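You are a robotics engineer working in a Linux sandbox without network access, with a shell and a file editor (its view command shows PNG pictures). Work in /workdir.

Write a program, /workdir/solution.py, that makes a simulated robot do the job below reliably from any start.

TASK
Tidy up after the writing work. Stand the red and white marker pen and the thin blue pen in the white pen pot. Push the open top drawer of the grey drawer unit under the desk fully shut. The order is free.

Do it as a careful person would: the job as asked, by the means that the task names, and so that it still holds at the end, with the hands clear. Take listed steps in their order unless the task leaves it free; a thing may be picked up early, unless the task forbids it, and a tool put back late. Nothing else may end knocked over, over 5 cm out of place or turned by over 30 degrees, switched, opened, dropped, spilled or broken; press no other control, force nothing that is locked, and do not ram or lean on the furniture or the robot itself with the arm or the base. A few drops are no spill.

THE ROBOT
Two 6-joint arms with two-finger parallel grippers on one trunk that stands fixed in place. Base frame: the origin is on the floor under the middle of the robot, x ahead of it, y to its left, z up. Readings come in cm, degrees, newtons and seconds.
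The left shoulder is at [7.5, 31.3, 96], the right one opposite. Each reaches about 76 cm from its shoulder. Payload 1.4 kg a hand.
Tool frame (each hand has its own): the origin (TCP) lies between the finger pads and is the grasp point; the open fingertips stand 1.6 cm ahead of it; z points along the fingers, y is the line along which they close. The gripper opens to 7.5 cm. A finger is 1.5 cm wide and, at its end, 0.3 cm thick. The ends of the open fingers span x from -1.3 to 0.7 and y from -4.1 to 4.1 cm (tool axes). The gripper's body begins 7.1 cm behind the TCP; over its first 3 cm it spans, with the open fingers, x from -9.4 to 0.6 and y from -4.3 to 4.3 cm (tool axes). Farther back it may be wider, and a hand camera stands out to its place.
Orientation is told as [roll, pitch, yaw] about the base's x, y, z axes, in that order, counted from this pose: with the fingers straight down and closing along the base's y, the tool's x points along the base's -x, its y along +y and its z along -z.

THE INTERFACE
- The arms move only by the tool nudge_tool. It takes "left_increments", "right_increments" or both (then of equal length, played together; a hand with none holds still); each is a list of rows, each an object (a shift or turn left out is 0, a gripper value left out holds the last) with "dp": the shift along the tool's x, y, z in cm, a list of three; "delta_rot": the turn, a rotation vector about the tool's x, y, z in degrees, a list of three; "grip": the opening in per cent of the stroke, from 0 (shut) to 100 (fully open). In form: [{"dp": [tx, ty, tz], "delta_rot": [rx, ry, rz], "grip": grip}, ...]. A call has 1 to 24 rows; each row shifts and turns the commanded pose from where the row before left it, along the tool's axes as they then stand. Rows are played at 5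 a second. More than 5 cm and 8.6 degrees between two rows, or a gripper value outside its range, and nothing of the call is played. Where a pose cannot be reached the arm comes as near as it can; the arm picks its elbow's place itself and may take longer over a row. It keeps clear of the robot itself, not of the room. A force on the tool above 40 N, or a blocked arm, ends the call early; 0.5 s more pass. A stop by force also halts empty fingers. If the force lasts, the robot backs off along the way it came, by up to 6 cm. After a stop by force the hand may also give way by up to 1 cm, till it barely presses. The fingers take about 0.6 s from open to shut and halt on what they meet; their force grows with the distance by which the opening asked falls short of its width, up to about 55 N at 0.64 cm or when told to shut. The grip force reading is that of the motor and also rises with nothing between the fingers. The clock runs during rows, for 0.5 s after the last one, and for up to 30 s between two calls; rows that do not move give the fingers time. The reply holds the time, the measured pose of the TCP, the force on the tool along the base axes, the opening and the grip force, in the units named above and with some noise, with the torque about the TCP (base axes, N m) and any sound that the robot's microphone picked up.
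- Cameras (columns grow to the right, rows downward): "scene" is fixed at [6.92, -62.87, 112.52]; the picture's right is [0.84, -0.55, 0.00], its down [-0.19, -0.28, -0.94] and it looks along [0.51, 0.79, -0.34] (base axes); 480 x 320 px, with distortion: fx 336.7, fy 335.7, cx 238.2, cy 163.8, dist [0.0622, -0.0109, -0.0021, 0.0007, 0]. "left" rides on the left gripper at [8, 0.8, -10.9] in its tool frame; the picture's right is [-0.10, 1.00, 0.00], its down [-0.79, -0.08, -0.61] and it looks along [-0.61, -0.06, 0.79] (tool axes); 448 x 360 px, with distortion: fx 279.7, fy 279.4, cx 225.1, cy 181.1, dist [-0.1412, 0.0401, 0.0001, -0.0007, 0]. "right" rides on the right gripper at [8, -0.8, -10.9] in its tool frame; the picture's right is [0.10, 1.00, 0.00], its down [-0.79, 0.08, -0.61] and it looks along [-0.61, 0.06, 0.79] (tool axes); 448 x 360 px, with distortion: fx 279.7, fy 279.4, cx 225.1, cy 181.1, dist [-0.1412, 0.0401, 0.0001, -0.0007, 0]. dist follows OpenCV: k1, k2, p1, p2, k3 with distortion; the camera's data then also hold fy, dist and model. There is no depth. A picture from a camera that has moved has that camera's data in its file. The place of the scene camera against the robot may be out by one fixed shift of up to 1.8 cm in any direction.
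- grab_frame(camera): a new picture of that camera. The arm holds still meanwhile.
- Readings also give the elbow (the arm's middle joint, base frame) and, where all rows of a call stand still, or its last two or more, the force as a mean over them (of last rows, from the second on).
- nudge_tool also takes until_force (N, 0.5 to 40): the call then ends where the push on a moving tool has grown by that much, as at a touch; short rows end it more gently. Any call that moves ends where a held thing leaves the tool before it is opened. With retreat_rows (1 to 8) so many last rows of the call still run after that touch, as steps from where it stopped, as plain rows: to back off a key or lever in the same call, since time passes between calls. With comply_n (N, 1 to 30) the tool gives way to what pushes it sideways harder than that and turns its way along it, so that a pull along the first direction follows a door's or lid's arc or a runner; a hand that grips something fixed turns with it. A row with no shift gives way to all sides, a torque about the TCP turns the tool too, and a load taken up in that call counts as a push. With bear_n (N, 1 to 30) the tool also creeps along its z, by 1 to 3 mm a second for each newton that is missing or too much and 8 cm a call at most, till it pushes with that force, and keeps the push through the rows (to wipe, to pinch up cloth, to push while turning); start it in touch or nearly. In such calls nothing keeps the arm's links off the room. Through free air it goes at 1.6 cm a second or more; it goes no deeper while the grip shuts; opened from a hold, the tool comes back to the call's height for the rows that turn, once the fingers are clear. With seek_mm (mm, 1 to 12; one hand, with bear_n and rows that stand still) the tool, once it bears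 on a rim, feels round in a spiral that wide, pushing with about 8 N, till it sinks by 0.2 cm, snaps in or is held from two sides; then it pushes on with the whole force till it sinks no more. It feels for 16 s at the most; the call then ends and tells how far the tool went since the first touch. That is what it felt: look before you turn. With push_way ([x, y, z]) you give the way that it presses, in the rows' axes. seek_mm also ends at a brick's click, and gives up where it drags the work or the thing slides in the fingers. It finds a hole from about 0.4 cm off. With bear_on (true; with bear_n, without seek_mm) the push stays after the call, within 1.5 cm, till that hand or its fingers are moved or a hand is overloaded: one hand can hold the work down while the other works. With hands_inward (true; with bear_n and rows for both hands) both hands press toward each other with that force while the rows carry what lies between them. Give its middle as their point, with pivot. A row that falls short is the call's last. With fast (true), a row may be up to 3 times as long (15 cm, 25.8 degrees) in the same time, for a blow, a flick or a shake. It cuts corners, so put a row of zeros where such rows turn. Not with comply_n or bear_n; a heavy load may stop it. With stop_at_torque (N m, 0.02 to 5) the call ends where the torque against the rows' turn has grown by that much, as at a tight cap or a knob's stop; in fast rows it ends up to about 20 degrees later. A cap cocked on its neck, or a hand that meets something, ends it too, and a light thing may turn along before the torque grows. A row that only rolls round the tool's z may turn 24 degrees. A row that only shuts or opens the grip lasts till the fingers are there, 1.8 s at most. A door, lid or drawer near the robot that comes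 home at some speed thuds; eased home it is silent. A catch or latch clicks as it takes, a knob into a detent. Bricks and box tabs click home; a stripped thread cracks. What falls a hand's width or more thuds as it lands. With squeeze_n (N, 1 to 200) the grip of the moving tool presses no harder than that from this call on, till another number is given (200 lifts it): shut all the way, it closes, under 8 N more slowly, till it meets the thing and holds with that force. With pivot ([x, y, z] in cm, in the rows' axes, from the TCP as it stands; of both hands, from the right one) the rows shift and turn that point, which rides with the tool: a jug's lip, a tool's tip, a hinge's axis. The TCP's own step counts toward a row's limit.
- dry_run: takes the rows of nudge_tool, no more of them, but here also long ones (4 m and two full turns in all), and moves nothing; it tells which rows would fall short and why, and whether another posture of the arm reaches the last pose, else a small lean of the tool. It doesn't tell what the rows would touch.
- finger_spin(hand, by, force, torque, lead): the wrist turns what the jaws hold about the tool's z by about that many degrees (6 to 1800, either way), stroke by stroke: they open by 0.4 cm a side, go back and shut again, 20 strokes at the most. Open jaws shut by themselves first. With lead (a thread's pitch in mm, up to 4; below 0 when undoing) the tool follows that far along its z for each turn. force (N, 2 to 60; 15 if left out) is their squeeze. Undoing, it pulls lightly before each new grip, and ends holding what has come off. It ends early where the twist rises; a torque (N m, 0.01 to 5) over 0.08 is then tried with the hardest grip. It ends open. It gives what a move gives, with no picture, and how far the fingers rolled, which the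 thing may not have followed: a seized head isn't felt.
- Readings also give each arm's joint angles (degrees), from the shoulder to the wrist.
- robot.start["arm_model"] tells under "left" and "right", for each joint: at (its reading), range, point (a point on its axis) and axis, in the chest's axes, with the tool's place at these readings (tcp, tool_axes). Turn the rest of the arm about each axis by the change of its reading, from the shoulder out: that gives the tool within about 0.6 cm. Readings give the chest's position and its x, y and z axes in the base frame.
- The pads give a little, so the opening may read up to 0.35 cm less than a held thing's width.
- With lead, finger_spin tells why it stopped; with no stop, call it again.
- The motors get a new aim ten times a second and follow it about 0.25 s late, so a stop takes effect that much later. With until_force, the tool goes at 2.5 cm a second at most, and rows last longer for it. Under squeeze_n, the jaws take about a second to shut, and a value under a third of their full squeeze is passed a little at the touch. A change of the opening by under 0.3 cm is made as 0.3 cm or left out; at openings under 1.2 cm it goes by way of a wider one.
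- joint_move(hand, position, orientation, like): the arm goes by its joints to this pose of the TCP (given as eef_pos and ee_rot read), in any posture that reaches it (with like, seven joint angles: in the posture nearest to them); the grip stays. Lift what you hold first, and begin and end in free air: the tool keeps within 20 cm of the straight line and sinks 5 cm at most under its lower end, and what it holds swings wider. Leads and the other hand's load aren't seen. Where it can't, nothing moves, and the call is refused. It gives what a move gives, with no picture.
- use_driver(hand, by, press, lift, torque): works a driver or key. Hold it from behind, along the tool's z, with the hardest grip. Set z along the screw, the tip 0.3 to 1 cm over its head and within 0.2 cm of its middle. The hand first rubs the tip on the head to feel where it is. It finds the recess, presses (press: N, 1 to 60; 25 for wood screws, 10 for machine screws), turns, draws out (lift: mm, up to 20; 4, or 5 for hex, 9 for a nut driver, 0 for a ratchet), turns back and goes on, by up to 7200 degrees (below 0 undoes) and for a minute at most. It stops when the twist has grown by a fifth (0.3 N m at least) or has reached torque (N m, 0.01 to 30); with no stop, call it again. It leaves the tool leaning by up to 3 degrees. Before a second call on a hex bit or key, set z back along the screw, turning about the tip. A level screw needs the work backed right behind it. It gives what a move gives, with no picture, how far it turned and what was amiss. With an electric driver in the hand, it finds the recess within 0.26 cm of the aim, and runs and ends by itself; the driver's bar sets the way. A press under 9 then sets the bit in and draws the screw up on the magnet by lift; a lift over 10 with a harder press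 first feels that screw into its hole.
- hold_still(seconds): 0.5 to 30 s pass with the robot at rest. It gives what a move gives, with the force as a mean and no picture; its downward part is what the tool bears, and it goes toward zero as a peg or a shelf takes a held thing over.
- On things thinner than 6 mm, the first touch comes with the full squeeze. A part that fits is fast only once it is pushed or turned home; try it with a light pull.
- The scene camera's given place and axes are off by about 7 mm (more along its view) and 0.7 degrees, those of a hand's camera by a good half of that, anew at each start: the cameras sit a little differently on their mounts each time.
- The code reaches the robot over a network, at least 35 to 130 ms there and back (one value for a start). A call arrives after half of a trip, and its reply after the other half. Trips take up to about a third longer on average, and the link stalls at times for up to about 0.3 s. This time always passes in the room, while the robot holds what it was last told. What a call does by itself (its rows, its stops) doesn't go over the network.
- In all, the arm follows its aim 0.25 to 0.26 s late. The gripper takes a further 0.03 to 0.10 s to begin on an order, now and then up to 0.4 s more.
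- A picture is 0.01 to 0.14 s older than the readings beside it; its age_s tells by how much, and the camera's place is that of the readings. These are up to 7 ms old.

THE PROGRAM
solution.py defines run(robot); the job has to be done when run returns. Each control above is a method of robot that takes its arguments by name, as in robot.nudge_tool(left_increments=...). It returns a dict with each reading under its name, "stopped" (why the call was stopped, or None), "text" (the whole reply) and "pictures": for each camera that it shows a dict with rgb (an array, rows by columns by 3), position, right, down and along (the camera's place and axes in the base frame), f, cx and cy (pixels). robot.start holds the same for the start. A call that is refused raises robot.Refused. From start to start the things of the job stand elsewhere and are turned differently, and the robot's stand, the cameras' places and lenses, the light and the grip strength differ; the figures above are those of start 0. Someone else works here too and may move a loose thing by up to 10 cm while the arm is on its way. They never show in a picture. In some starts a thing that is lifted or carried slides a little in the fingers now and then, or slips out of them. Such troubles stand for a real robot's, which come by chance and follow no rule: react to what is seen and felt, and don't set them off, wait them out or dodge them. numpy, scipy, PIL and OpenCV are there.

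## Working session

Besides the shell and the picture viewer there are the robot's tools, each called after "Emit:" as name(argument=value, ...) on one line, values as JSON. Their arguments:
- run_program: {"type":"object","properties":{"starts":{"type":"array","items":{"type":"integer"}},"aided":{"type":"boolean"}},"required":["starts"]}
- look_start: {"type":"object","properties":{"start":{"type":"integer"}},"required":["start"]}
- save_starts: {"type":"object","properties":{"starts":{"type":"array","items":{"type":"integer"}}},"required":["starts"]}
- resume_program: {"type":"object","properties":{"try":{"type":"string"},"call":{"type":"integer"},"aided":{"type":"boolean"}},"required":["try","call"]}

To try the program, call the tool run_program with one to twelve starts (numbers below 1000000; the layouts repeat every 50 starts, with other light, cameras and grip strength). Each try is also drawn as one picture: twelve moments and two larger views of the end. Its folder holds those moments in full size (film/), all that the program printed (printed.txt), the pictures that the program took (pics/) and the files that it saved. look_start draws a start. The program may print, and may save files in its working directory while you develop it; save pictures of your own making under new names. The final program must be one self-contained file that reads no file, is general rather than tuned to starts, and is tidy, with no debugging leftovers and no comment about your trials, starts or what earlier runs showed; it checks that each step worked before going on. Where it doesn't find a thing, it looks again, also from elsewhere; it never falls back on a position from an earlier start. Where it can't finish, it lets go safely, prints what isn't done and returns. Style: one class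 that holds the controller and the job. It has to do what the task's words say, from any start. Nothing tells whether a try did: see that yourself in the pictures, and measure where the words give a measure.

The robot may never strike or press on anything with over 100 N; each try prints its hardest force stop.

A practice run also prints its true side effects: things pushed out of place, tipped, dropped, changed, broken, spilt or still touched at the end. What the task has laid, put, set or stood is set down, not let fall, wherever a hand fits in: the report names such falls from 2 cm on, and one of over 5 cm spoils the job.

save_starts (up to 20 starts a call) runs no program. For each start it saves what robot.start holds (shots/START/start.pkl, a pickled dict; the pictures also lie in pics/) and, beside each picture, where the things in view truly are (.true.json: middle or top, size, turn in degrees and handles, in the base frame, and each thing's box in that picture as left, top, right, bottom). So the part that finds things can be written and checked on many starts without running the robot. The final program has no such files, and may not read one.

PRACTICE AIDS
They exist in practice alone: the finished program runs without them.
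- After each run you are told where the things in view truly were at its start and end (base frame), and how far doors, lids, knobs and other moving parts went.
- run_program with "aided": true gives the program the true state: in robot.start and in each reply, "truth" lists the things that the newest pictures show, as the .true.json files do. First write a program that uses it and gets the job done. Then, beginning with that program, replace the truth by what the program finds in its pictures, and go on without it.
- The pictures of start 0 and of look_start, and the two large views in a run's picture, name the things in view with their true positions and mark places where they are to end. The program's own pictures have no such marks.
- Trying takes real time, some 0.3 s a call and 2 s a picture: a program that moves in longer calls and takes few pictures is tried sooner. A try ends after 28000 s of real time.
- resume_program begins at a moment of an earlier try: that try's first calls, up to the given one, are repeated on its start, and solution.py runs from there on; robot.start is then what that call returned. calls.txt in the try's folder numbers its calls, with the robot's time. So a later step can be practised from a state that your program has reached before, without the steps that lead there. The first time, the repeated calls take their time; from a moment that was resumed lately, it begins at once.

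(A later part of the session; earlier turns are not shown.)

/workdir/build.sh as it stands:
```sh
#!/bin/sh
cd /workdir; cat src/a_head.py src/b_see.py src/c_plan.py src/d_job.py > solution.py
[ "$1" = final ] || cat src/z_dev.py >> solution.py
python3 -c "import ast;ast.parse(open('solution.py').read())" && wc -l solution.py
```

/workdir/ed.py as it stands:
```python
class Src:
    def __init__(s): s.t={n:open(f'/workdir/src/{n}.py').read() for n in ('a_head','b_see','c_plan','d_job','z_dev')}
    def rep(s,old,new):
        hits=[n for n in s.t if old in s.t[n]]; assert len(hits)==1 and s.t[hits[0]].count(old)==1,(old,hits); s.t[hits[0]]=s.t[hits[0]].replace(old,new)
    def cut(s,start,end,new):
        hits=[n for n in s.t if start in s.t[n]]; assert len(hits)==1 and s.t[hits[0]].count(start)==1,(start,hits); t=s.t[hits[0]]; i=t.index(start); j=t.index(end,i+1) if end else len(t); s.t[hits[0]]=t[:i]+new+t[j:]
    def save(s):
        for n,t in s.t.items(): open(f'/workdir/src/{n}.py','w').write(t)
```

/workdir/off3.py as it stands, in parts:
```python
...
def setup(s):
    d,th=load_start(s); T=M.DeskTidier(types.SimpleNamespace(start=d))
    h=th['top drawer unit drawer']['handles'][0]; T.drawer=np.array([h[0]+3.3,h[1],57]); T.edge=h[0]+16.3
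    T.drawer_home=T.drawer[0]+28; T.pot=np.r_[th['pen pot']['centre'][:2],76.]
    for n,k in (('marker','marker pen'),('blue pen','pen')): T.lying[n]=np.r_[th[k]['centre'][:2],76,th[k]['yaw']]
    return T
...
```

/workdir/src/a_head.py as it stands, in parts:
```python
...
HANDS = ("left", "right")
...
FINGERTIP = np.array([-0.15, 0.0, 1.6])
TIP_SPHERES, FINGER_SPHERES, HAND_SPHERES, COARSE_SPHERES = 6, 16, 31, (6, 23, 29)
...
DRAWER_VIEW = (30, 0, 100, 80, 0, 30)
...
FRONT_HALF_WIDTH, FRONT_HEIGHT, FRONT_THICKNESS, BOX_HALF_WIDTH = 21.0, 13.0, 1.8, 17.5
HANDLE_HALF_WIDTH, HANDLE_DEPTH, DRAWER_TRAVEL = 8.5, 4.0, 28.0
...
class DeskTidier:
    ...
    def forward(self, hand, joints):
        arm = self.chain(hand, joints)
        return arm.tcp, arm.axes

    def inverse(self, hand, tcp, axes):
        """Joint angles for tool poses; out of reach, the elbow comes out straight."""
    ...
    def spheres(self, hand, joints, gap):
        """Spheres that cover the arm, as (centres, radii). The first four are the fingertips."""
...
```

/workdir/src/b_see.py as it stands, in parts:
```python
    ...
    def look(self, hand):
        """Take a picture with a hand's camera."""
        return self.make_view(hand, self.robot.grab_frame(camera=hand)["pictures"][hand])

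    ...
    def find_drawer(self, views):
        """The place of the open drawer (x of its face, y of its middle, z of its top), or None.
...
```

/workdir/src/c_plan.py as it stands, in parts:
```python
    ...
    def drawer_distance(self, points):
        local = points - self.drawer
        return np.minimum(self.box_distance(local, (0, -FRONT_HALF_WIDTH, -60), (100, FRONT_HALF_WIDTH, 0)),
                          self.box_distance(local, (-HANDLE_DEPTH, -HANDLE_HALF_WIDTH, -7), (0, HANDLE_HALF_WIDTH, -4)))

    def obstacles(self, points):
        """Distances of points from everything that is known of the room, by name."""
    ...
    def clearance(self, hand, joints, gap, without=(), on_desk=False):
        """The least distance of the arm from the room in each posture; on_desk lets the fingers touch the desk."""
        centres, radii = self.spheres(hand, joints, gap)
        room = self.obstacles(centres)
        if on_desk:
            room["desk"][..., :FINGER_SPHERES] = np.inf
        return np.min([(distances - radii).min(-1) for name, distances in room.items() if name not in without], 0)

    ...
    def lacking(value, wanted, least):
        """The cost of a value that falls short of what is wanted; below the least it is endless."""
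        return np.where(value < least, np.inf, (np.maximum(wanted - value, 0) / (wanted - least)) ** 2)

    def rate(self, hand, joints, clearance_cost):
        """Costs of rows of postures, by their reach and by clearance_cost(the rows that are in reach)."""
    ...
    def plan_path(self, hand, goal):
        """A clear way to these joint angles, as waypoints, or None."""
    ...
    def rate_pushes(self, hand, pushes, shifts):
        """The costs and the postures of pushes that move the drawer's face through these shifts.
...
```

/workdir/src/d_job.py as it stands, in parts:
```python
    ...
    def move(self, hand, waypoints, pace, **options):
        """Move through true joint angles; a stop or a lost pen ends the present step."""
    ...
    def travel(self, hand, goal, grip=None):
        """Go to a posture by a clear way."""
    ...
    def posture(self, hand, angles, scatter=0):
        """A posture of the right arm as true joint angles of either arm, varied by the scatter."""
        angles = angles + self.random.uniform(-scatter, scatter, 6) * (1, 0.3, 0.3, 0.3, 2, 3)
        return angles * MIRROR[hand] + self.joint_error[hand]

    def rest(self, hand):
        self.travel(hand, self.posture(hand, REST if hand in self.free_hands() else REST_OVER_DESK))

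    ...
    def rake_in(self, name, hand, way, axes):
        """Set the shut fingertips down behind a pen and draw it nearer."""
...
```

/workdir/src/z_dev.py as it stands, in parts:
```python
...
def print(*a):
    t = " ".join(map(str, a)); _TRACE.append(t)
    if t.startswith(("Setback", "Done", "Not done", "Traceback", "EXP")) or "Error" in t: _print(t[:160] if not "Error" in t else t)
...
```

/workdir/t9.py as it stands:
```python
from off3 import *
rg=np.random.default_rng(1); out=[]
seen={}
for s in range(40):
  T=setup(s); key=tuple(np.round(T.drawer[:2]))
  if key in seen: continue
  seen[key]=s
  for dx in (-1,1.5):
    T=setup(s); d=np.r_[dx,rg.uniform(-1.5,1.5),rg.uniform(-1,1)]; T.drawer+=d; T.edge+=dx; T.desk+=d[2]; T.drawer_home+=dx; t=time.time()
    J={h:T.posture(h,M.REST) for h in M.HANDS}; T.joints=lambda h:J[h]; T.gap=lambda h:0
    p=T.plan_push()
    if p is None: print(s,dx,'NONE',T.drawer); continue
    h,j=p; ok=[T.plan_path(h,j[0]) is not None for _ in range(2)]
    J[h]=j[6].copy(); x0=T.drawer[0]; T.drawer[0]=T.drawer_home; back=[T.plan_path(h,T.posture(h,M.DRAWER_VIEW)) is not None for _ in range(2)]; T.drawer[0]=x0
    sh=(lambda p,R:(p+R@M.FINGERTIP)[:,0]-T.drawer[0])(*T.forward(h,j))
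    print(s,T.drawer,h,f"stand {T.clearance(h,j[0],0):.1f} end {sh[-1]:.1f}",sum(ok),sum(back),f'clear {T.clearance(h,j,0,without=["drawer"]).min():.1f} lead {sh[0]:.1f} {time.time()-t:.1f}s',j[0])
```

```bash
cd /workdir && cat > /tmp/p5.py <<'EOF'
from ed import Src
S=Src()
S.rep('''            return (8 * self.lacking(self.clearance(hand, rows, 0, without=["drawer"]).min(1), 5, 0)
                    + 8 * self.lacking(drawer[:, 0].min(1), 4, -shifts[0] / 2)
''','''            room = {name: (apart - radii).min((1, 2)) for name, apart in self.obstacles(centres).items()}
            return (8 * self.lacking(room["desk"], 5, 0) + 5 * self.lacking(room["robot"], 5, 2)
                    + 5 * self.lacking(drawer[:, 0].min(1), 4, -shifts[0] / 2)
''')
S.rep('''((5.5, 4), (4, 3), (3, 2), (2, 1))''','''((5, 4), (3.5, 3), (2.5, 2), (1.5, 1))''')
S.cut('''        self.move(hand, postures[stations <= max(reached - 2''','''    def rake_in(''','''        self.drawer_shut = stalls == 2 and (stopped or reached < stations[-1] - 1) and self.drawer[0] > self.edge
        self.move(hand, postures[stations <= max(reached - 2, stations[0])][::-1][:8], 0.6)
        self.travel(hand, self.posture(hand, DRAWER_VIEW))
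        still_open = self.find_drawer([self.look(hand)])
        if still_open and np.abs(still_open.place - self.drawer)[1:].max() < 3 and still_open.place[0] < self.edge:
            self.drawer, self.drawer_shut = still_open.place, False
        self.rest(hand)

''')
S.save()
EOF
python3 /tmp/p5.py; ./build.sh; sed -i 's/J\[h\]=j\[6\]/J[h]=j[3]/' t9.py; python3 t9.py | cut -c1-90
```

```text
1553 solution.py
0 [29.5 -1.  57.9] right stand 3.4 end 32.0 2 2 clear 1.3 lead -5.0 3.6s [ 45.8  69.5 124.
0 [32.  -2.1 57.9] right stand 3.5 end 32.0 2 2 clear 2.7 lead -5.0 3.1s [ 19.9  82.5 136.
2 [34.5 -1.6 56.8] left stand 4.0 end 32.0 2 2 clear 0.6 lead -5.0 2.5s [-45.9  76.1 116.9
2 1.5 NONE [37.  -0.  56.8]
4 [29.5  4.1 56.1] left stand 2.8 end 32.0 2 2 clear 1.7 lead -5.0 10.9s [ -18.3   88.9  1
4 [32.   4.8 57.1] left stand 3.4 end 32.0 2 2 clear 2.3 lead -5.0 3.0s [-14.2  85.1 134.4
10 [29.5 -6.5 57.6] right stand 3.4 end 32.0 2 2 clear 1.7 lead -5.0 3.0s [ 29.2  71.5 134
10 [32.  -6.6 56.9] right stand 3.5 end 32.0 2 2 clear 2.0 lead -5.0 3.3s [  6.1  82.9 136
11 -1 NONE [24.5 -2.1 56.8]
11 [27.  -1.9 56.5] right stand 2.9 end 32.0 2 2 clear 1.0 lead -5.0 3.8s [ 46.8  73.5 123
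15 [34.5  4.8 56.6] left stand 4.2 end 32.0 2 2 clear 0.7 lead -5.0 2.9s [-34.6  77.3 126.
15 [37.  4. 58.] left stand 4.6 end 32.0 2 2 clear 0.7 lead -5.0 2.3s [-36.1  77.6 126.2 -
29 -1 NONE [24.5 -4.6 57.4]
29 [27.  -5.9 56.6] right stand 2.8 end 32.0 2 2 clear 1.7 lead -5.0 2.5s [ 42.8  73.5 127
32 [34.5 -7.  57.9] right stand 4.1 end 32.0 2 2 clear 2.5 lead -5.0 2.8s [  5.2  82.7 136
32 [37.  -6.  56.2] right stand 2.0 end 30.0 2 2 clear 0.6 lead -2.5 3.3s [ 20.5  83.9 131
34 [ 29.5 -10.6  57.6] right stand 3.2 end 32.0 2 2 clear 1.6 lead -5.0 2.6s [ 25.9  72.  
34 [ 32.  -10.7  57.8] right stand 3.5 end 32.0 2 2 clear 2.7 lead -5.0 3.1s [ -7.   83.8 
```

```bash
cd /workdir && cat > /tmp/p6.py <<'EOF'
from ed import Src
S=Src()
S.cut('''    def rate_pushes(''',None,'''    def rate_pushes(self, hand, pushes):
        """The costs and the postures of pushes that move the drawer's face home.

        A push is (yaw, pitch and roll at first, the same at last, length of that turn, place on the face,
        lead before the face, way to spare beyond home).
        """
        first, last, length, aside, below, lead, beyond = np.split(pushes, (3, 6, 7, 8, 9, 10), 1)
        gone = np.linspace(0, 1, 13) * (lead + self.drawer_home - self.drawer[0] + beyond)
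        angles = first[:, None] + np.minimum(gone / length, 1)[..., None] * (last - first)[:, None]
        axes = Rotation.from_euler("ZYZ", (angles * (1, -1, 1) + (0, 180, 0)).reshape(-1, 3), degrees=True)
        axes = axes.as_matrix().reshape(len(pushes), -1, 3, 3)
        tips = self.drawer + np.stack(np.broadcast_arrays(gone - lead, aside, -below), -1)
        joints = self.inverse(hand, tips - axes @ FINGERTIP, axes)

        def crowding(rows):
            centres, radii = self.spheres(hand, rows, 0)
            tcp, tool = self.forward(hand, rows)
            pushed = np.maximum(tcp + tool @ FINGERTIP - self.drawer, 0) * (1, 0, 0)
            drawer = self.drawer_distance(centres - pushed[:, :, None]) - radii
            room = {name: (apart - radii).min((1, 2)) for name, apart in self.obstacles(centres).items()}
            return (12 * self.lacking(room["desk"], 4, -0.5) + 8 * self.lacking(room["robot"], 4.5, 0.5)
                    + 5 * self.lacking(drawer[:, 0].min(1), 4, 0.5)
                    + 3 * self.lacking(drawer[..., FINGER_SPHERES:].min((1, 2)), 4, 0.5)
                    + 12 * self.lacking(drawer[..., TIP_SPHERES:FINGER_SPHERES].min((1, 2)), 0.8, -3))

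        cost = np.linalg.norm(last - first, axis=1) / 60 + 4 * (1 - axes[:, -1, 0, 2])
        return cost + 15 * self.lacking(beyond[:, 0], 4.5, 0) + self.rate(hand, joints, crowding), joints

    def plan_push(self):
        """A hand, and its postures that push the drawer's face beside the handle from open to beyond shut."""
        plans = []
        for hand, side in itertools.product(HANDS, (-1, 1)):
            low, high = np.sort([(-50, -10, -100, -35, 55, -100, 18, side * (HANDLE_HALF_WIDTH + 3.5), 3.5, 1.5, 0.5),
                                 (50, 65, 100, 35, 85, 100, 37, side * (FRONT_HALF_WIDTH - 4), 8, 5, 4.5)], 0)
            pushes = self.random.uniform(low, high, (4000, len(low)))
            for scatter in (0.15, 0.12, 0.09, 0.06, 0.04, 0.03):
                costs, joints = self.rate_pushes(hand, pushes)
                plans.append((costs.min(), hand, joints[costs.argmin()]))
                parents = np.repeat(pushes[np.argsort(costs)[:8]], 40, 0)
                pushes = np.clip(self.random.normal(parents, scatter * (high - low)), low, high)
        for cost, hand, joints in sorted(plans, key=lambda plan: plan[0])[:14]:
            if np.isfinite(cost) and self.plan_path(hand, joints[0]) is not None:
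                return hand, joints
        return None
''')
S.save()
EOF
python3 /tmp/p6.py; ./build.sh; sed -i 's/for dx in (-1,1.5)/for dx in (-2,0,2)/; s/^seen={}/seen={}; PP=M.DeskTidier.plan_path; N=[0]\ndef pp(s,h,g): N[0]+=1; return PP(s,h,g)\nM.DeskTidier.plan_path=pp/; s/    p=T.plan_push()/    N[0]=0; p=T.plan_push(); n=N[0]/; s/print(s,T.drawer,h,/print(s,T.drawer,h,n,/; s/print(s,dx,.NONE.,/print(s,dx,"NONE",n,/' t9.py; python3 t9.py | cut -c1-80
```

```text
1556 solution.py
0 [28.5 -1.  57.9] left 1 stand 2.8 end 32.5 2 2 clear 2.1 lead -5.0 6.8s [-48.9
0 [30.5 -2.1 57.9] right 1 stand 2.8 end 32.2 2 2 clear 2.2 lead -4.1 5.5s [ 42.
0 [32.5 -1.6 56.8] left 1 stand 3.3 end 31.9 2 2 clear 1.4 lead -4.0 5.0s [-48.6
2 [33.5 -0.  56.8] left 1 stand 3.3 end 31.4 2 2 clear 1.6 lead -4.2 4.4s [-38.7
2 [35.5 -0.9 56.1] right 1 stand 4.2 end 30.4 2 2 clear 0.4 lead -5.0 3.8s [ 24.
2 [37.5 -0.2 57.1] left 1 stand 4.0 end 30.5 2 2 clear 0.4 lead -4.5 2.8s [-39.4
4 [28.5  3.5 57.6] left 1 stand 2.8 end 32.3 2 2 clear 1.6 lead -5.0 4.9s [-41. 
4 [30.5  3.4 56.9] left 1 stand 3.4 end 32.5 2 2 clear -0.4 lead -5.0 4.8s [-44.
4 [32.5  2.9 56.8] left 1 stand 3.5 end 31.5 2 2 clear 1.0 lead -4.3 5.2s [-21.8
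10 [28.5 -6.9 56.5] right 1 stand 2.8 end 31.9 2 2 clear 1.8 lead -5.0 5.1s [ 38
10 [30.5 -5.2 56.6] right 1 stand 3.3 end 32.0 2 2 clear 1.7 lead -4.5 4.4s [ 37
10 [32.5 -6.  58. ] right 1 stand 3.2 end 32.4 2 2 clear 2.3 lead -4.4 4.6s [ 32
11 [23.5  0.4 57.4] right 1 stand 1.7 end 31.9 2 2 clear 1.7 lead -4.1 14.6s [ 4
11 [25.5 -0.9 56.6] left 1 stand 2.1 end 31.3 2 2 clear 1.9 lead -4.3 6.6s [-49.
11 [27.5 -2.  57.9] left 1 stand 2.7 end 32.1 2 2 clear 0.3 lead -4.6 4.8s [-49.
15 [33.5  4.  56.2] left 1 stand 3.4 end 31.5 2 2 clear 1.6 lead -3.9 4.6s [-25.
15 [35.5  4.4 57.6] left 1 stand 3.4 end 31.2 2 2 clear 1.9 lead -3.9 3.9s [-24.
15 [37.5  4.3 57.8] left 1 stand 4.3 end 30.9 2 2 clear 1.1 lead -5.0 3.4s [-34.
29 [23.5 -7.4 57.1] left 1 stand 1.5 end 31.3 2 2 clear -5.2 lead -3.8 13.3s [-5
29 [25.5 -6.1 56.1] right 1 stand 2.1 end 31.3 2 2 clear 1.9 lead -4.9 14.1s [ 4
29 [27.5 -5.6 57.7] left 1 stand 2.5 end 32.1 2 2 clear -6.6 lead -4.5 8.9s [-49
32 [33.5 -5.7 56.5] right 1 stand 2.9 end 31.9 2 2 clear 1.7 lead -3.5 5.0s [  2
32 [35.5 -5.  57. ] right 1 stand 3.7 end 31.5 2 2 clear 1.2 lead -4.5 3.7s [ 20
32 [37.5 -6.  57.5] right 1 stand 3.5 end 31.1 2 2 clear 0.7 lead -3.9 3.4s [ 38
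34 [ 28.5 -12.1  57.6] right 1 stand 2.3 end 31.6 2 2 clear 2.5 lead -4.7 11.4s 
34 [ 30.5 -10.5  57.6] right 1 stand 2.8 end 31.9 2 2 clear 2.8 lead -5.0 6.4s [
34 [ 32.5 -11.9  57.6] right 1 stand 3.3 end 32.2 2 2 clear 2.4 lead -5.0 4.7s [
```

```bash
cd /workdir && cat > /tmp/p7.py <<'EOF'
from ed import Src
S=Src()
S.rep('''            return (12 * self.lacking(room["desk"], 4, -0.5) + 8 * self.lacking(room["robot"], 4.5, 0.5)
''','''            loose = [apart for name, apart in room.items() if name not in ("desk", "robot", "drawer")]
            return (12 * self.lacking(room["desk"], 4, -0.5) + 8 * self.lacking(room["robot"], 4.5, 0.5)
                    + 12 * self.lacking(np.min(loose, 0), 5, 1)
''')
S.save()
EOF
python3 /tmp/p7.py; ./build.sh; cat > /tmp/t10.py <<'EOF'
import sys; sys.path.insert(0,'/workdir')
from off3 import *
rg=np.random.default_rng(1)
for s in range(int(sys.argv[1]),40,2):
    T=setup(s); dx=rg.uniform(-1,1); T.drawer[0]+=dx-0.2; T.edge+=dx; T.pot[0]+=dx; T.drawer_home+=dx-0.2; T.drawer[2]=57.3
    J={h:T.posture(h,M.REST) for h in M.HANDS}; T.joints=lambda h:J[h]; T.gap=lambda h:0
    p=T.plan_push()
    if p is None: print(s,'NONE',T.drawer,T.pot); continue
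    h,j=p; c,r=T.spheres(h,j,0); o={n:(v-r).min() for n,v in T.obstacles(c).items()}
    print(f"{s}:{h[0]} d{o['desk']:.1f} r{o['robot']:.1f} p{o['pot']:.1f} m{min(o['marker'],o['blue pen']):.1f}",end=' | ')
print()
EOF
export OMP_NUM_THREADS=1; (python3 /tmp/t10.py 0 > /tmp/a.txt &  python3 /tmp/t10.py 1 > /tmp/b.txt; wait); cat /tmp/a.txt /tmp/b.txt
```

```text
1558 solution.py
0:l d1.9 r3.8 p4.4 m7.4 | 2:l d1.1 r4.0 p6.2 m8.4 | 4:r d1.6 r4.4 p19.7 m11.1 | 6:r d1.3 r4.0 p9.5 m10.6 | 8:r d1.5 r4.2 p23.5 m8.1 | 10:r d2.3 r3.5 p8.0 m10.5 | 12:r d1.6 r3.9 p18.0 m13.4 | 14:r d2.3 r3.5 p17.2 m10.4 | 16:r d1.3 r4.2 p18.8 m13.2 | 18:r d1.4 r3.3 p20.6 m16.4 | 20:l d2.2 r4.3 p4.4 m9.0 | 22:l d1.6 r4.0 p4.7 m11.7 | 24:r d1.6 r3.3 p8.7 m14.3 | 26:l d0.8 r4.3 p6.4 m5.7 | 28:l d2.0 r3.8 p5.6 m11.2 | 30:l d1.1 r3.9 p4.8 m7.5 | 32:r d1.9 r4.0 p10.4 m20.0 | 34:r d2.8 r3.3 p6.1 m9.9 | 36:r d1.4 r4.3 p15.6 m14.6 | 38:r d1.3 r3.1 p14.7 m9.5 | 
1:l d1.7 r3.8 p4.4 m5.4 | 3:r d1.5 r4.0 p8.0 m8.4 | 5:r d1.7 r4.4 p12.7 m14.7 | 7:l d1.9 r3.7 p4.8 m9.8 | 9:r d1.8 r3.4 p13.3 m10.0 | 11:l d1.9 r3.4 p3.6 m9.0 | 13:r d1.5 r4.4 p12.1 m10.4 | 15:l d1.6 r4.5 p6.8 m9.1 | 17:r d1.3 r4.5 p15.8 m19.0 | 19:r d1.8 r4.0 p7.3 m8.9 | 21:r d1.8 r5.0 p12.7 m7.6 | 23:r d1.5 r3.9 p6.2 m14.8 | 25:l d1.0 r4.1 p9.8 m8.8 | 27:r d2.1 r3.4 p15.7 m15.1 | 29:r d1.7 r3.3 p11.2 m11.3 | 31:r d1.9 r3.4 p6.6 m17.0 | 33:r d1.3 r3.5 p20.2 m8.8 | 35:r d2.8 r4.1 p4.8 m9.7 | 37:r d2.6 r3.1 p9.9 m13.2 | 39:r d1.3 r4.1 p15.5 m8.3 | 
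```

```bash
cd /workdir && sed -i 's/self.lacking(np.min(loose, 0), 5, 1)/self.lacking(np.min(loose, 0), 7, 1)/' src/c_plan.py && ./build.sh
```

```text
1558 solution.py
```

Emit:
run_program(starts=[111,87,129,70,102,76,84,51], aided=true)

```text
start 111: the program ran to its end; ended at 258 s after 116 calls; force stops 0; side effects: none; picture: runs/022_start111/film.png
truly, at the start (base frame, cm): marker pen middle [46.4, 28.0, 76.9], turned 37.0 degrees; pen pot middle [59.9, 7.5, 80.9], turned 61.0 degrees; pen middle [54.0, -15.0, 76.5], turned -12.0 degrees; top drawer unit drawer middle [46.3, -1.0, 50.3], slid to 28.0 (shut 0.0, open 45.5); memory stick cap middle [68.9, 20.3, 76.5], turned -85.0 degrees; memory stick cap middle [68.9, 15.8, 76.5], turned -85.0 degrees; memory stick middle [71.2, 20.5, 76.5], turned -85.0 degrees; memory stick middle [71.2, 16.0, 76.5], turned -85.0 degrees; water bottle middle [76.0, -22.0, 86.6], turned -90.0 degrees; bench video light middle [31.0, -64.6, 99.7], turned -36.0 degrees; lid middle [76.0, -22.0, 97.0], turned -90.0 degrees; cd case middle [77.0, 32.0, 76.5], turned -91.0 degrees; cd case lid middle [77.7, 32.0, 76.9], turned to -0.0 degrees (shut 0.0, open 175.0); mug middle [73.0, 5.0, 80.7], turned -70.0 degrees; cd case middle [73.5, 53.0, 76.5], turned -87.0 degrees; cd case lid middle [74.2, 53.0, 76.9], turned to -0.0 degrees (shut 0.0, open 175.0)
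truly, at the end (base frame, cm): marker pen middle [61.6, 7.7, 83.0], turned -10.0 degrees; pen pot middle [59.9, 7.5, 80.9], turned 61.0 degrees; pen middle [59.5, 8.2, 82.2], turned -97.0 degrees; lid middle [76.0, -22.0, 97.0], turned -90.0 degrees; memory stick cap middle [68.9, 20.3, 76.5], turned -85.0 degrees; memory stick cap middle [68.9, 15.8, 76.5], turned -85.0 degrees; water bottle middle [76.0, -22.0, 86.6], turned -90.0 degrees; memory stick middle [71.2, 20.5, 76.5], turned -85.0 degrees; memory stick middle [71.2, 16.0, 76.5], turned -85.0 degrees
truly, parts that move: top drawer unit drawer slides from 0 (shut) to 455 (open) mm: 280 at the start, -0 to 280 on the way, -0 at the end; cd case lid turns from 0 (shut) to 175 (open) degrees: -0 at the start, -0 to -0 on the way, -0 at the end; cd case lid turns from 0 (shut) to 175 (open) degrees: -0 at the start, -0 to -0 on the way, -0 at the end; middle drawer unit drawer slides from 0 (shut) to 455 (open) mm: 0 at the start, 0 to 0 on the way, 0 at the end; cd case lid turns from 0 (shut) to 175 (open) degrees: -0 at the start, -0 to -0 on the way, -0 at the end; cd case lid turns from 0 (shut) to 175 (open) degrees: -0 at the start, -0 to -0 on the way, -0 at the end; cd stop button slides from 0 (shut) to 2 (open) mm: -0 at the start, -0 to -0 on the way, -0 at the end
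Done: both pens stand in the pot, the drawer is shut.

start 87: the program ran to its end; ended at 300 s after 127 calls; force stops 0; side effects: none; picture: runs/022_start87/film.png
truly, at the start (base frame, cm): marker pen middle [45.3, 29.4, 76.9], turned 54.0 degrees; pen pot middle [52.5, 10.4, 80.9], turned 36.0 degrees; pen middle [52.3, -17.0, 76.5], turned -151.0 degrees; top drawer unit drawer middle [46.3, -1.0, 50.3], slid to 28.0 (shut 0.0, open 45.5); memory stick cap middle [68.9, 20.3, 76.5], turned -85.0 degrees; memory stick cap middle [68.9, 15.8, 76.5], turned -85.0 degrees; memory stick middle [71.2, 20.5, 76.5], turned -85.0 degrees; memory stick middle [71.2, 16.0, 76.5], turned -85.0 degrees; water bottle middle [76.0, -22.0, 86.6], turned -90.0 degrees; bench video light middle [31.0, -64.6, 99.7], turned -36.0 degrees; lid middle [76.0, -22.0, 97.0], turned -90.0 degrees; cd case middle [77.0, 32.0, 76.5], turned -91.0 degrees; cd case lid middle [77.7, 32.0, 76.9], turned to -0.0 degrees (shut 0.0, open 175.0); mug middle [73.0, 5.0, 80.7], turned -70.0 degrees; cd case middle [73.5, 53.0, 76.5], turned -87.0 degrees; cd case lid middle [74.2, 53.0, 76.9], turned to -0.0 degrees (shut 0.0, open 175.0)
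truly, at the end (base frame, cm): marker pen middle [54.1, 10.5, 83.0], turned -1.0 degrees; pen pot middle [52.6, 10.4, 80.9], turned 36.0 degrees; pen middle [52.0, 11.0, 82.3], turned -98.0 degrees; lid middle [76.0, -22.0, 97.0], turned -90.0 degrees; memory stick cap middle [68.9, 20.3, 76.5], turned -85.0 degrees; water bottle middle [76.0, -22.0, 86.6], turned -90.0 degrees; memory stick cap middle [68.9, 15.8, 76.5], turned -85.0 degrees; memory stick middle [71.2, 20.5, 76.5], turned -85.0 degrees; bench video light middle [31.0, -64.6, 99.7], turned -36.0 degrees; memory stick middle [71.2, 16.0, 76.5], turned -85.0 degrees
truly, parts that move: top drawer unit drawer slides from 0 (shut) to 455 (open) mm: 280 at the start, -0 to 280 on the way, -0 at the end; cd case lid turns from 0 (shut) to 175 (open) degrees: -0 at the start, -0 to -0 on the way, -0 at the end; cd case lid turns from 0 (shut) to 175 (open) degrees: -0 at the start, -0 to -0 on the way, -0 at the end; cd case lid turns from 0 (shut) to 175 (open) degrees: -0 at the start, -0 to -0 on the way, -0 at the end; cd stop button slides from 0 (shut) to 2 (open) mm: -0 at the start, -0 to -0 on the way, -0 at the end; cd play button slides from 0 (shut) to 2 (open) mm: -0 at the start, -0 to -0 on the way, -0 at the end
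Done: both pens stand in the pot, the drawer is shut.

start 129: the program ran to its end; ended at 343 s after 155 calls; force stops 0; side effects: none; picture: runs/022_start129/film.png
truly, at the start (base frame, cm): marker pen middle [57.4, 3.6, 76.9], turned -86.0 degrees; pen pot middle [45.5, 8.2, 80.9], turned 40.0 degrees; pen middle [50.6, -17.1, 76.5], turned 48.0 degrees; top drawer unit drawer middle [46.3, -6.0, 50.3], slid to 28.0 (shut 0.0, open 45.5); memory stick cap middle [68.9, 15.3, 76.5], turned -85.0 degrees; water bottle middle [76.0, -27.0, 86.6], turned -90.0 degrees; memory stick cap middle [68.9, 10.8, 76.5], turned -85.0 degrees; memory stick middle [71.2, 15.5, 76.5], turned -85.0 degrees; cd case middle [77.0, 27.0, 76.5], turned -91.0 degrees; memory stick middle [71.2, 11.0, 76.5], turned -85.0 degrees; cd case lid middle [77.7, 27.0, 76.9], turned to -0.0 degrees (shut 0.0, open 175.0); bench video light middle [31.0, -69.6, 99.7], turned -36.0 degrees; mug middle [73.0, 0.0, 80.7], turned -70.0 degrees
truly, at the end (base frame, cm): marker pen middle [47.2, 8.2, 82.6], turned -162.0 degrees; pen pot middle [46.3, 8.2, 80.9], turned 41.0 degrees; pen middle [45.3, 8.4, 82.3], turned 43.0 degrees; top drawer unit drawer middle [74.3, -6.0, 50.3], slid to -0.0 (shut 0.0, open 45.5); water bottle middle [76.0, -27.0, 86.6], turned -90.0 degrees; memory stick cap middle [68.9, 15.3, 76.5], turned -85.0 degrees; memory stick cap middle [68.9, 10.8, 76.5], turned -85.0 degrees; memory stick middle [71.2, 15.5, 76.5], turned -85.0 degrees
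truly, parts that move: top drawer unit drawer slides from 0 (shut) to 455 (open) mm: 280 at the start, -0 to 280 on the way, -0 at the end; cd case lid turns from 0 (shut) to 175 (open) degrees: -0 at the start, -0 to -0 on the way, -0 at the end; cd case lid turns from 0 (shut) to 175 (open) degrees: -0 at the start, -0 to -0 on the way, -0 at the end; cd case lid turns from 0 (shut) to 175 (open) degrees: -0 at the start, -0 to -0 on the way, -0 at the end; middle drawer unit drawer slides from 0 (shut) to 455 (open) mm: 0 at the start, 0 to 0 on the way, 0 at the end; cd case lid turns from 0 (shut) to 175 (open) degrees: -0 at the start, -0 to -0 on the way, -0 at the end
Setback: the blue pen has left the fingers.
Done: both pens stand in the pot, the drawer is shut.

start 70: the program ran to its end; ended at 351 s after 167 calls; force stops 0; side effects: none; picture: runs/022_start70/film.png
truly, at the start (base frame, cm): marker pen middle [60.4, 32.2, 76.9], turned 19.0 degrees; pen pot middle [57.3, 8.1, 80.9], turned 66.0 degrees; pen middle [58.1, -5.4, 76.5], turned 54.0 degrees; top drawer unit drawer middle [51.3, 4.0, 50.3], slid to 28.0 (shut 0.0, open 45.5); bench video light middle [36.0, -59.6, 99.7], turned -36.0 degrees; water bottle middle [81.0, -17.0, 86.6], turned -90.0 degrees; lid middle [81.0, -17.0, 97.0], turned -90.0 degrees
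truly, at the end (base frame, cm): marker pen middle [58.7, 8.2, 82.8], turned -129.0 degrees; pen pot middle [57.5, 8.1, 80.9], turned 66.0 degrees; pen middle [56.7, 7.9, 82.3], turned 70.0 degrees; top drawer unit drawer middle [79.3, 4.0, 50.3], slid to -0.0 (shut 0.0, open 45.5); memory stick cap middle [73.9, 25.3, 76.5], turned -85.0 degrees; memory stick cap middle [73.9, 20.8, 76.5], turned -85.0 degrees
truly, parts that move: top drawer unit drawer slides from 0 (shut) to 455 (open) mm: 280 at the start, -0 to 280 on the way, -0 at the end; middle drawer unit drawer slides from 0 (shut) to 455 (open) mm: 0 at the start, 0 to 0 on the way, 0 at the end; cd case lid turns from 0 (shut) to 175 (open) degrees: -0 at the start, -0 to -0 on the way, -0 at the end; cd case lid turns from 0 (shut) to 175 (open) degrees: -0 at the start, -0 to -0 on the way, -0 at the end; cd stop button slides from 0 (shut) to 2 (open) mm: -0 at the start, -0 to -0 on the way, -0 at the end; cd case lid turns from 0 (shut) to 175 (open) degrees: -0 at the start, -0 to -0 on the way, -0 at the end
Setback: the marker has left the fingers.
Setback: the marker is no longer between the fingers.
Done: both pens stand in the pot, the drawer is shut.

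start 102: the program ran to its end; ended at 277 s after 130 calls; force stops 0; side effects: none; picture: runs/022_start102/film.png
truly, at the start (base frame, cm): marker pen middle [60.2, 11.4, 76.9], turned -96.0 degrees; pen pot middle [70.2, 6.2, 80.9], turned 160.0 degrees; pen middle [63.2, -14.1, 76.5], turned -98.0 degrees; top drawer unit drawer middle [56.3, -1.0, 50.3], slid to 28.0 (shut 0.0, open 45.5); bench video light middle [41.0, -64.6, 99.7], turned -36.0 degrees; memory stick cap middle [78.9, 20.3, 76.5], turned -85.0 degrees; memory stick cap middle [78.9, 15.8, 76.5], turned -85.0 degrees; memory stick middle [81.2, 20.5, 76.5], turned -85.0 degrees
truly, at the end (base frame, cm): marker pen middle [72.0, 6.7, 83.0], turned -173.0 degrees; pen pot middle [70.2, 6.2, 80.9], turned 160.0 degrees; pen middle [67.9, 4.8, 83.4], turned -149.0 degrees; top drawer unit drawer middle [84.3, -1.0, 50.3], slid to -0.0 (shut 0.0, open 45.5); bench video light middle [41.0, -64.6, 99.7], turned -36.0 degrees
truly, parts that move: top drawer unit drawer slides from 0 (shut) to 455 (open) mm: 280 at the start, -0 to 280 on the way, -0 at the end; cd case lid turns from 0 (shut) to 175 (open) degrees: -0 at the start, -0 to -0 on the way, -0 at the end; cd case lid turns from 0 (shut) to 175 (open) degrees: -0 at the start, -0 to -0 on the way, -0 at the end; cd case lid turns from 0 (shut) to 175 (open) degrees: -0 at the start, -0 to -0 on the way, -0 at the end; cd stop button slides from 0 (shut) to 2 (open) mm: -0 at the start, -0 to -0 on the way, -0 at the end
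Done: both pens stand in the pot, the drawer is shut.

start 76: the program ran to its end; ended at 352 s after 164 calls; force stops 0; side effects: none; picture: runs/022_start76/film.png
truly, at the start (base frame, cm): marker pen middle [54.2, 30.8, 76.9], turned -134.0 degrees; pen pot middle [65.8, 9.1, 80.9], turned 114.0 degrees; pen middle [55.7, -13.3, 76.5], turned 28.0 degrees; top drawer unit drawer middle [56.3, 4.0, 50.3], slid to 28.0 (shut 0.0, open 45.5); bench video light middle [41.0, -59.6, 99.7], turned -36.0 degrees
truly, at the end (base frame, cm): marker pen middle [66.3, 8.6, 82.6], turned 7.0 degrees; pen pot middle [65.8, 9.1, 80.9], turned 115.0 degrees; pen middle [66.9, 11.4, 83.4], turned -122.0 degrees; top drawer unit drawer middle [84.3, 4.0, 50.3], slid to -0.0 (shut 0.0, open 45.5); bench video light middle [41.0, -59.6, 99.7], turned -36.0 degrees
truly, parts that move: top drawer unit drawer slides from 0 (shut) to 455 (open) mm: 280 at the start, -0 to 280 on the way, -0 at the end; cd case lid turns from 0 (shut) to 175 (open) degrees: -0 at the start, -0 to -0 on the way, -0 at the end; cd case lid turns from 0 (shut) to 175 (open) degrees: -0 at the start, -0 to -0 on the way, -0 at the end; cd case lid turns from 0 (shut) to 175 (open) degrees: -0 at the start, -0 to -0 on the way, -0 at the end; cd stop button slides from 0 (shut) to 2 (open) mm: -0 at the start, -0 to -0 on the way, -0 at the end
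Setback: the marker is no longer between the fingers.
Done: both pens stand in the pot, the drawer is shut.

start 84: the program ran to its end; ended at 481 s after 231 calls; force stops 0; side effects: none; picture: runs/022_start84/film.png
truly, at the start (base frame, cm): marker pen middle [52.4, 22.9, 76.9], turned -28.0 degrees; pen pot middle [53.0, -4.2, 80.9], turned 158.0 degrees; pen middle [54.9, -27.3, 76.5], turned 82.0 degrees; top drawer unit drawer middle [51.3, -11.0, 50.3], slid to 28.0 (shut 0.0, open 45.5); memory stick cap middle [73.9, 10.3, 76.5], turned -85.0 degrees; water bottle middle [81.0, -32.0, 86.6], turned -90.0 degrees; cd case middle [78.5, 43.0, 76.5], turned -87.0 degrees; lid middle [81.0, -32.0, 97.0], turned -90.0 degrees; cd case lid middle [79.2, 43.0, 76.9], turned to -0.0 degrees (shut 0.0, open 175.0); memory stick middle [76.2, 10.5, 76.5], turned -85.0 degrees; memory stick cap middle [73.9, 5.8, 76.5], turned -85.0 degrees; eraser middle [58.2, -20.9, 49.6], turned -109.0 degrees; cd case middle [82.0, 22.0, 76.5], turned -91.0 degrees
truly, at the end (base frame, cm): marker pen middle [54.1, -3.2, 82.9], turned -117.0 degrees; pen pot middle [53.0, -4.2, 80.9], turned 158.0 degrees; pen middle [52.0, -5.9, 83.0], turned 90.0 degrees; top drawer unit drawer middle [79.3, -11.0, 50.3], slid to -0.0 (shut 0.0, open 45.5); lid middle [81.0, -32.0, 97.0], turned -90.0 degrees
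truly, parts that move: top drawer unit drawer slides from 0 (shut) to 455 (open) mm: 280 at the start, -0 to 280 on the way, -0 at the end; cd case lid turns from 0 (shut) to 175 (open) degrees: -0 at the start, -0 to -0 on the way, -0 at the end; cd case lid turns from 0 (shut) to 175 (open) degrees: -0 at the start, -0 to -0 on the way, -0 at the end; cd case lid turns from 0 (shut) to 175 (open) degrees: -0 at the start, -0 to -0 on the way, -0 at the end; cd stop button slides from 0 (shut) to 2 (open) mm: -0 at the start, -0 to -0 on the way, -0 at the end; cd play button slides from 0 (shut) to 2 (open) mm: -0 at the start, -0 to -0 on the way, -0 at the end
Setback: the marker has left the fingers.
Setback: the blue pen has left the fingers.
Setback: the blue pen has left the fingers.
Done: both pens stand in the pot, the drawer is shut.

start 51: the program ran to its end; ended at 309 s after 135 calls; force stops 0; side effects: none; picture: runs/022_start51/film.png
truly, at the start (base frame, cm): marker pen middle [45.7, 13.1, 76.9], turned -86.0 degrees; pen pot middle [53.2, -6.1, 80.9], turned -166.0 degrees; pen middle [55.1, -17.5, 76.5], turned 25.0 degrees; top drawer unit drawer middle [51.3, -1.0, 50.3], slid to 28.0 (shut 0.0, open 45.5); bench video light middle [36.0, -64.6, 99.7], turned -36.0 degrees; memory stick cap middle [73.9, 20.3, 76.5], turned -85.0 degrees; memory stick cap middle [73.9, 15.8, 76.5], turned -85.0 degrees; memory stick middle [76.2, 20.5, 76.5], turned -85.0 degrees; memory stick middle [76.2, 16.0, 76.5], turned -85.0 degrees; water bottle middle [81.0, -22.0, 86.6], turned -90.0 degrees; lid middle [81.0, -22.0, 97.0], turned -90.0 degrees; cd case middle [82.0, 32.0, 76.5], turned -91.0 degrees; music disc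 middle [82.5, 32.0, 76.5], turned -91.0 degrees
truly, at the end (base frame, cm): marker pen middle [54.2, -7.1, 82.6], turned -173.0 degrees; pen pot middle [53.4, -6.2, 80.9], turned -166.0 degrees; pen middle [53.5, -5.9, 83.5], turned 106.0 degrees; top drawer unit drawer middle [79.3, -1.0, 50.3], slid to -0.0 (shut 0.0, open 45.5); bench video light middle [36.0, -64.6, 99.7], turned -36.0 degrees; memory stick cap middle [73.9, 20.3, 76.5], turned -85.0 degrees; lid middle [81.0, -22.0, 97.0], turned -90.0 degrees
truly, parts that move: top drawer unit drawer slides from 0 (shut) to 455 (open) mm: 280 at the start, -0 to 280 on the way, -0 at the end; cd case lid turns from 0 (shut) to 175 (open) degrees: -0 at the start, -0 to -0 on the way, -0 at the end
Setback: the marker is no longer between the fingers.
Done: both pens stand in the pot, the drawer is shut.
```

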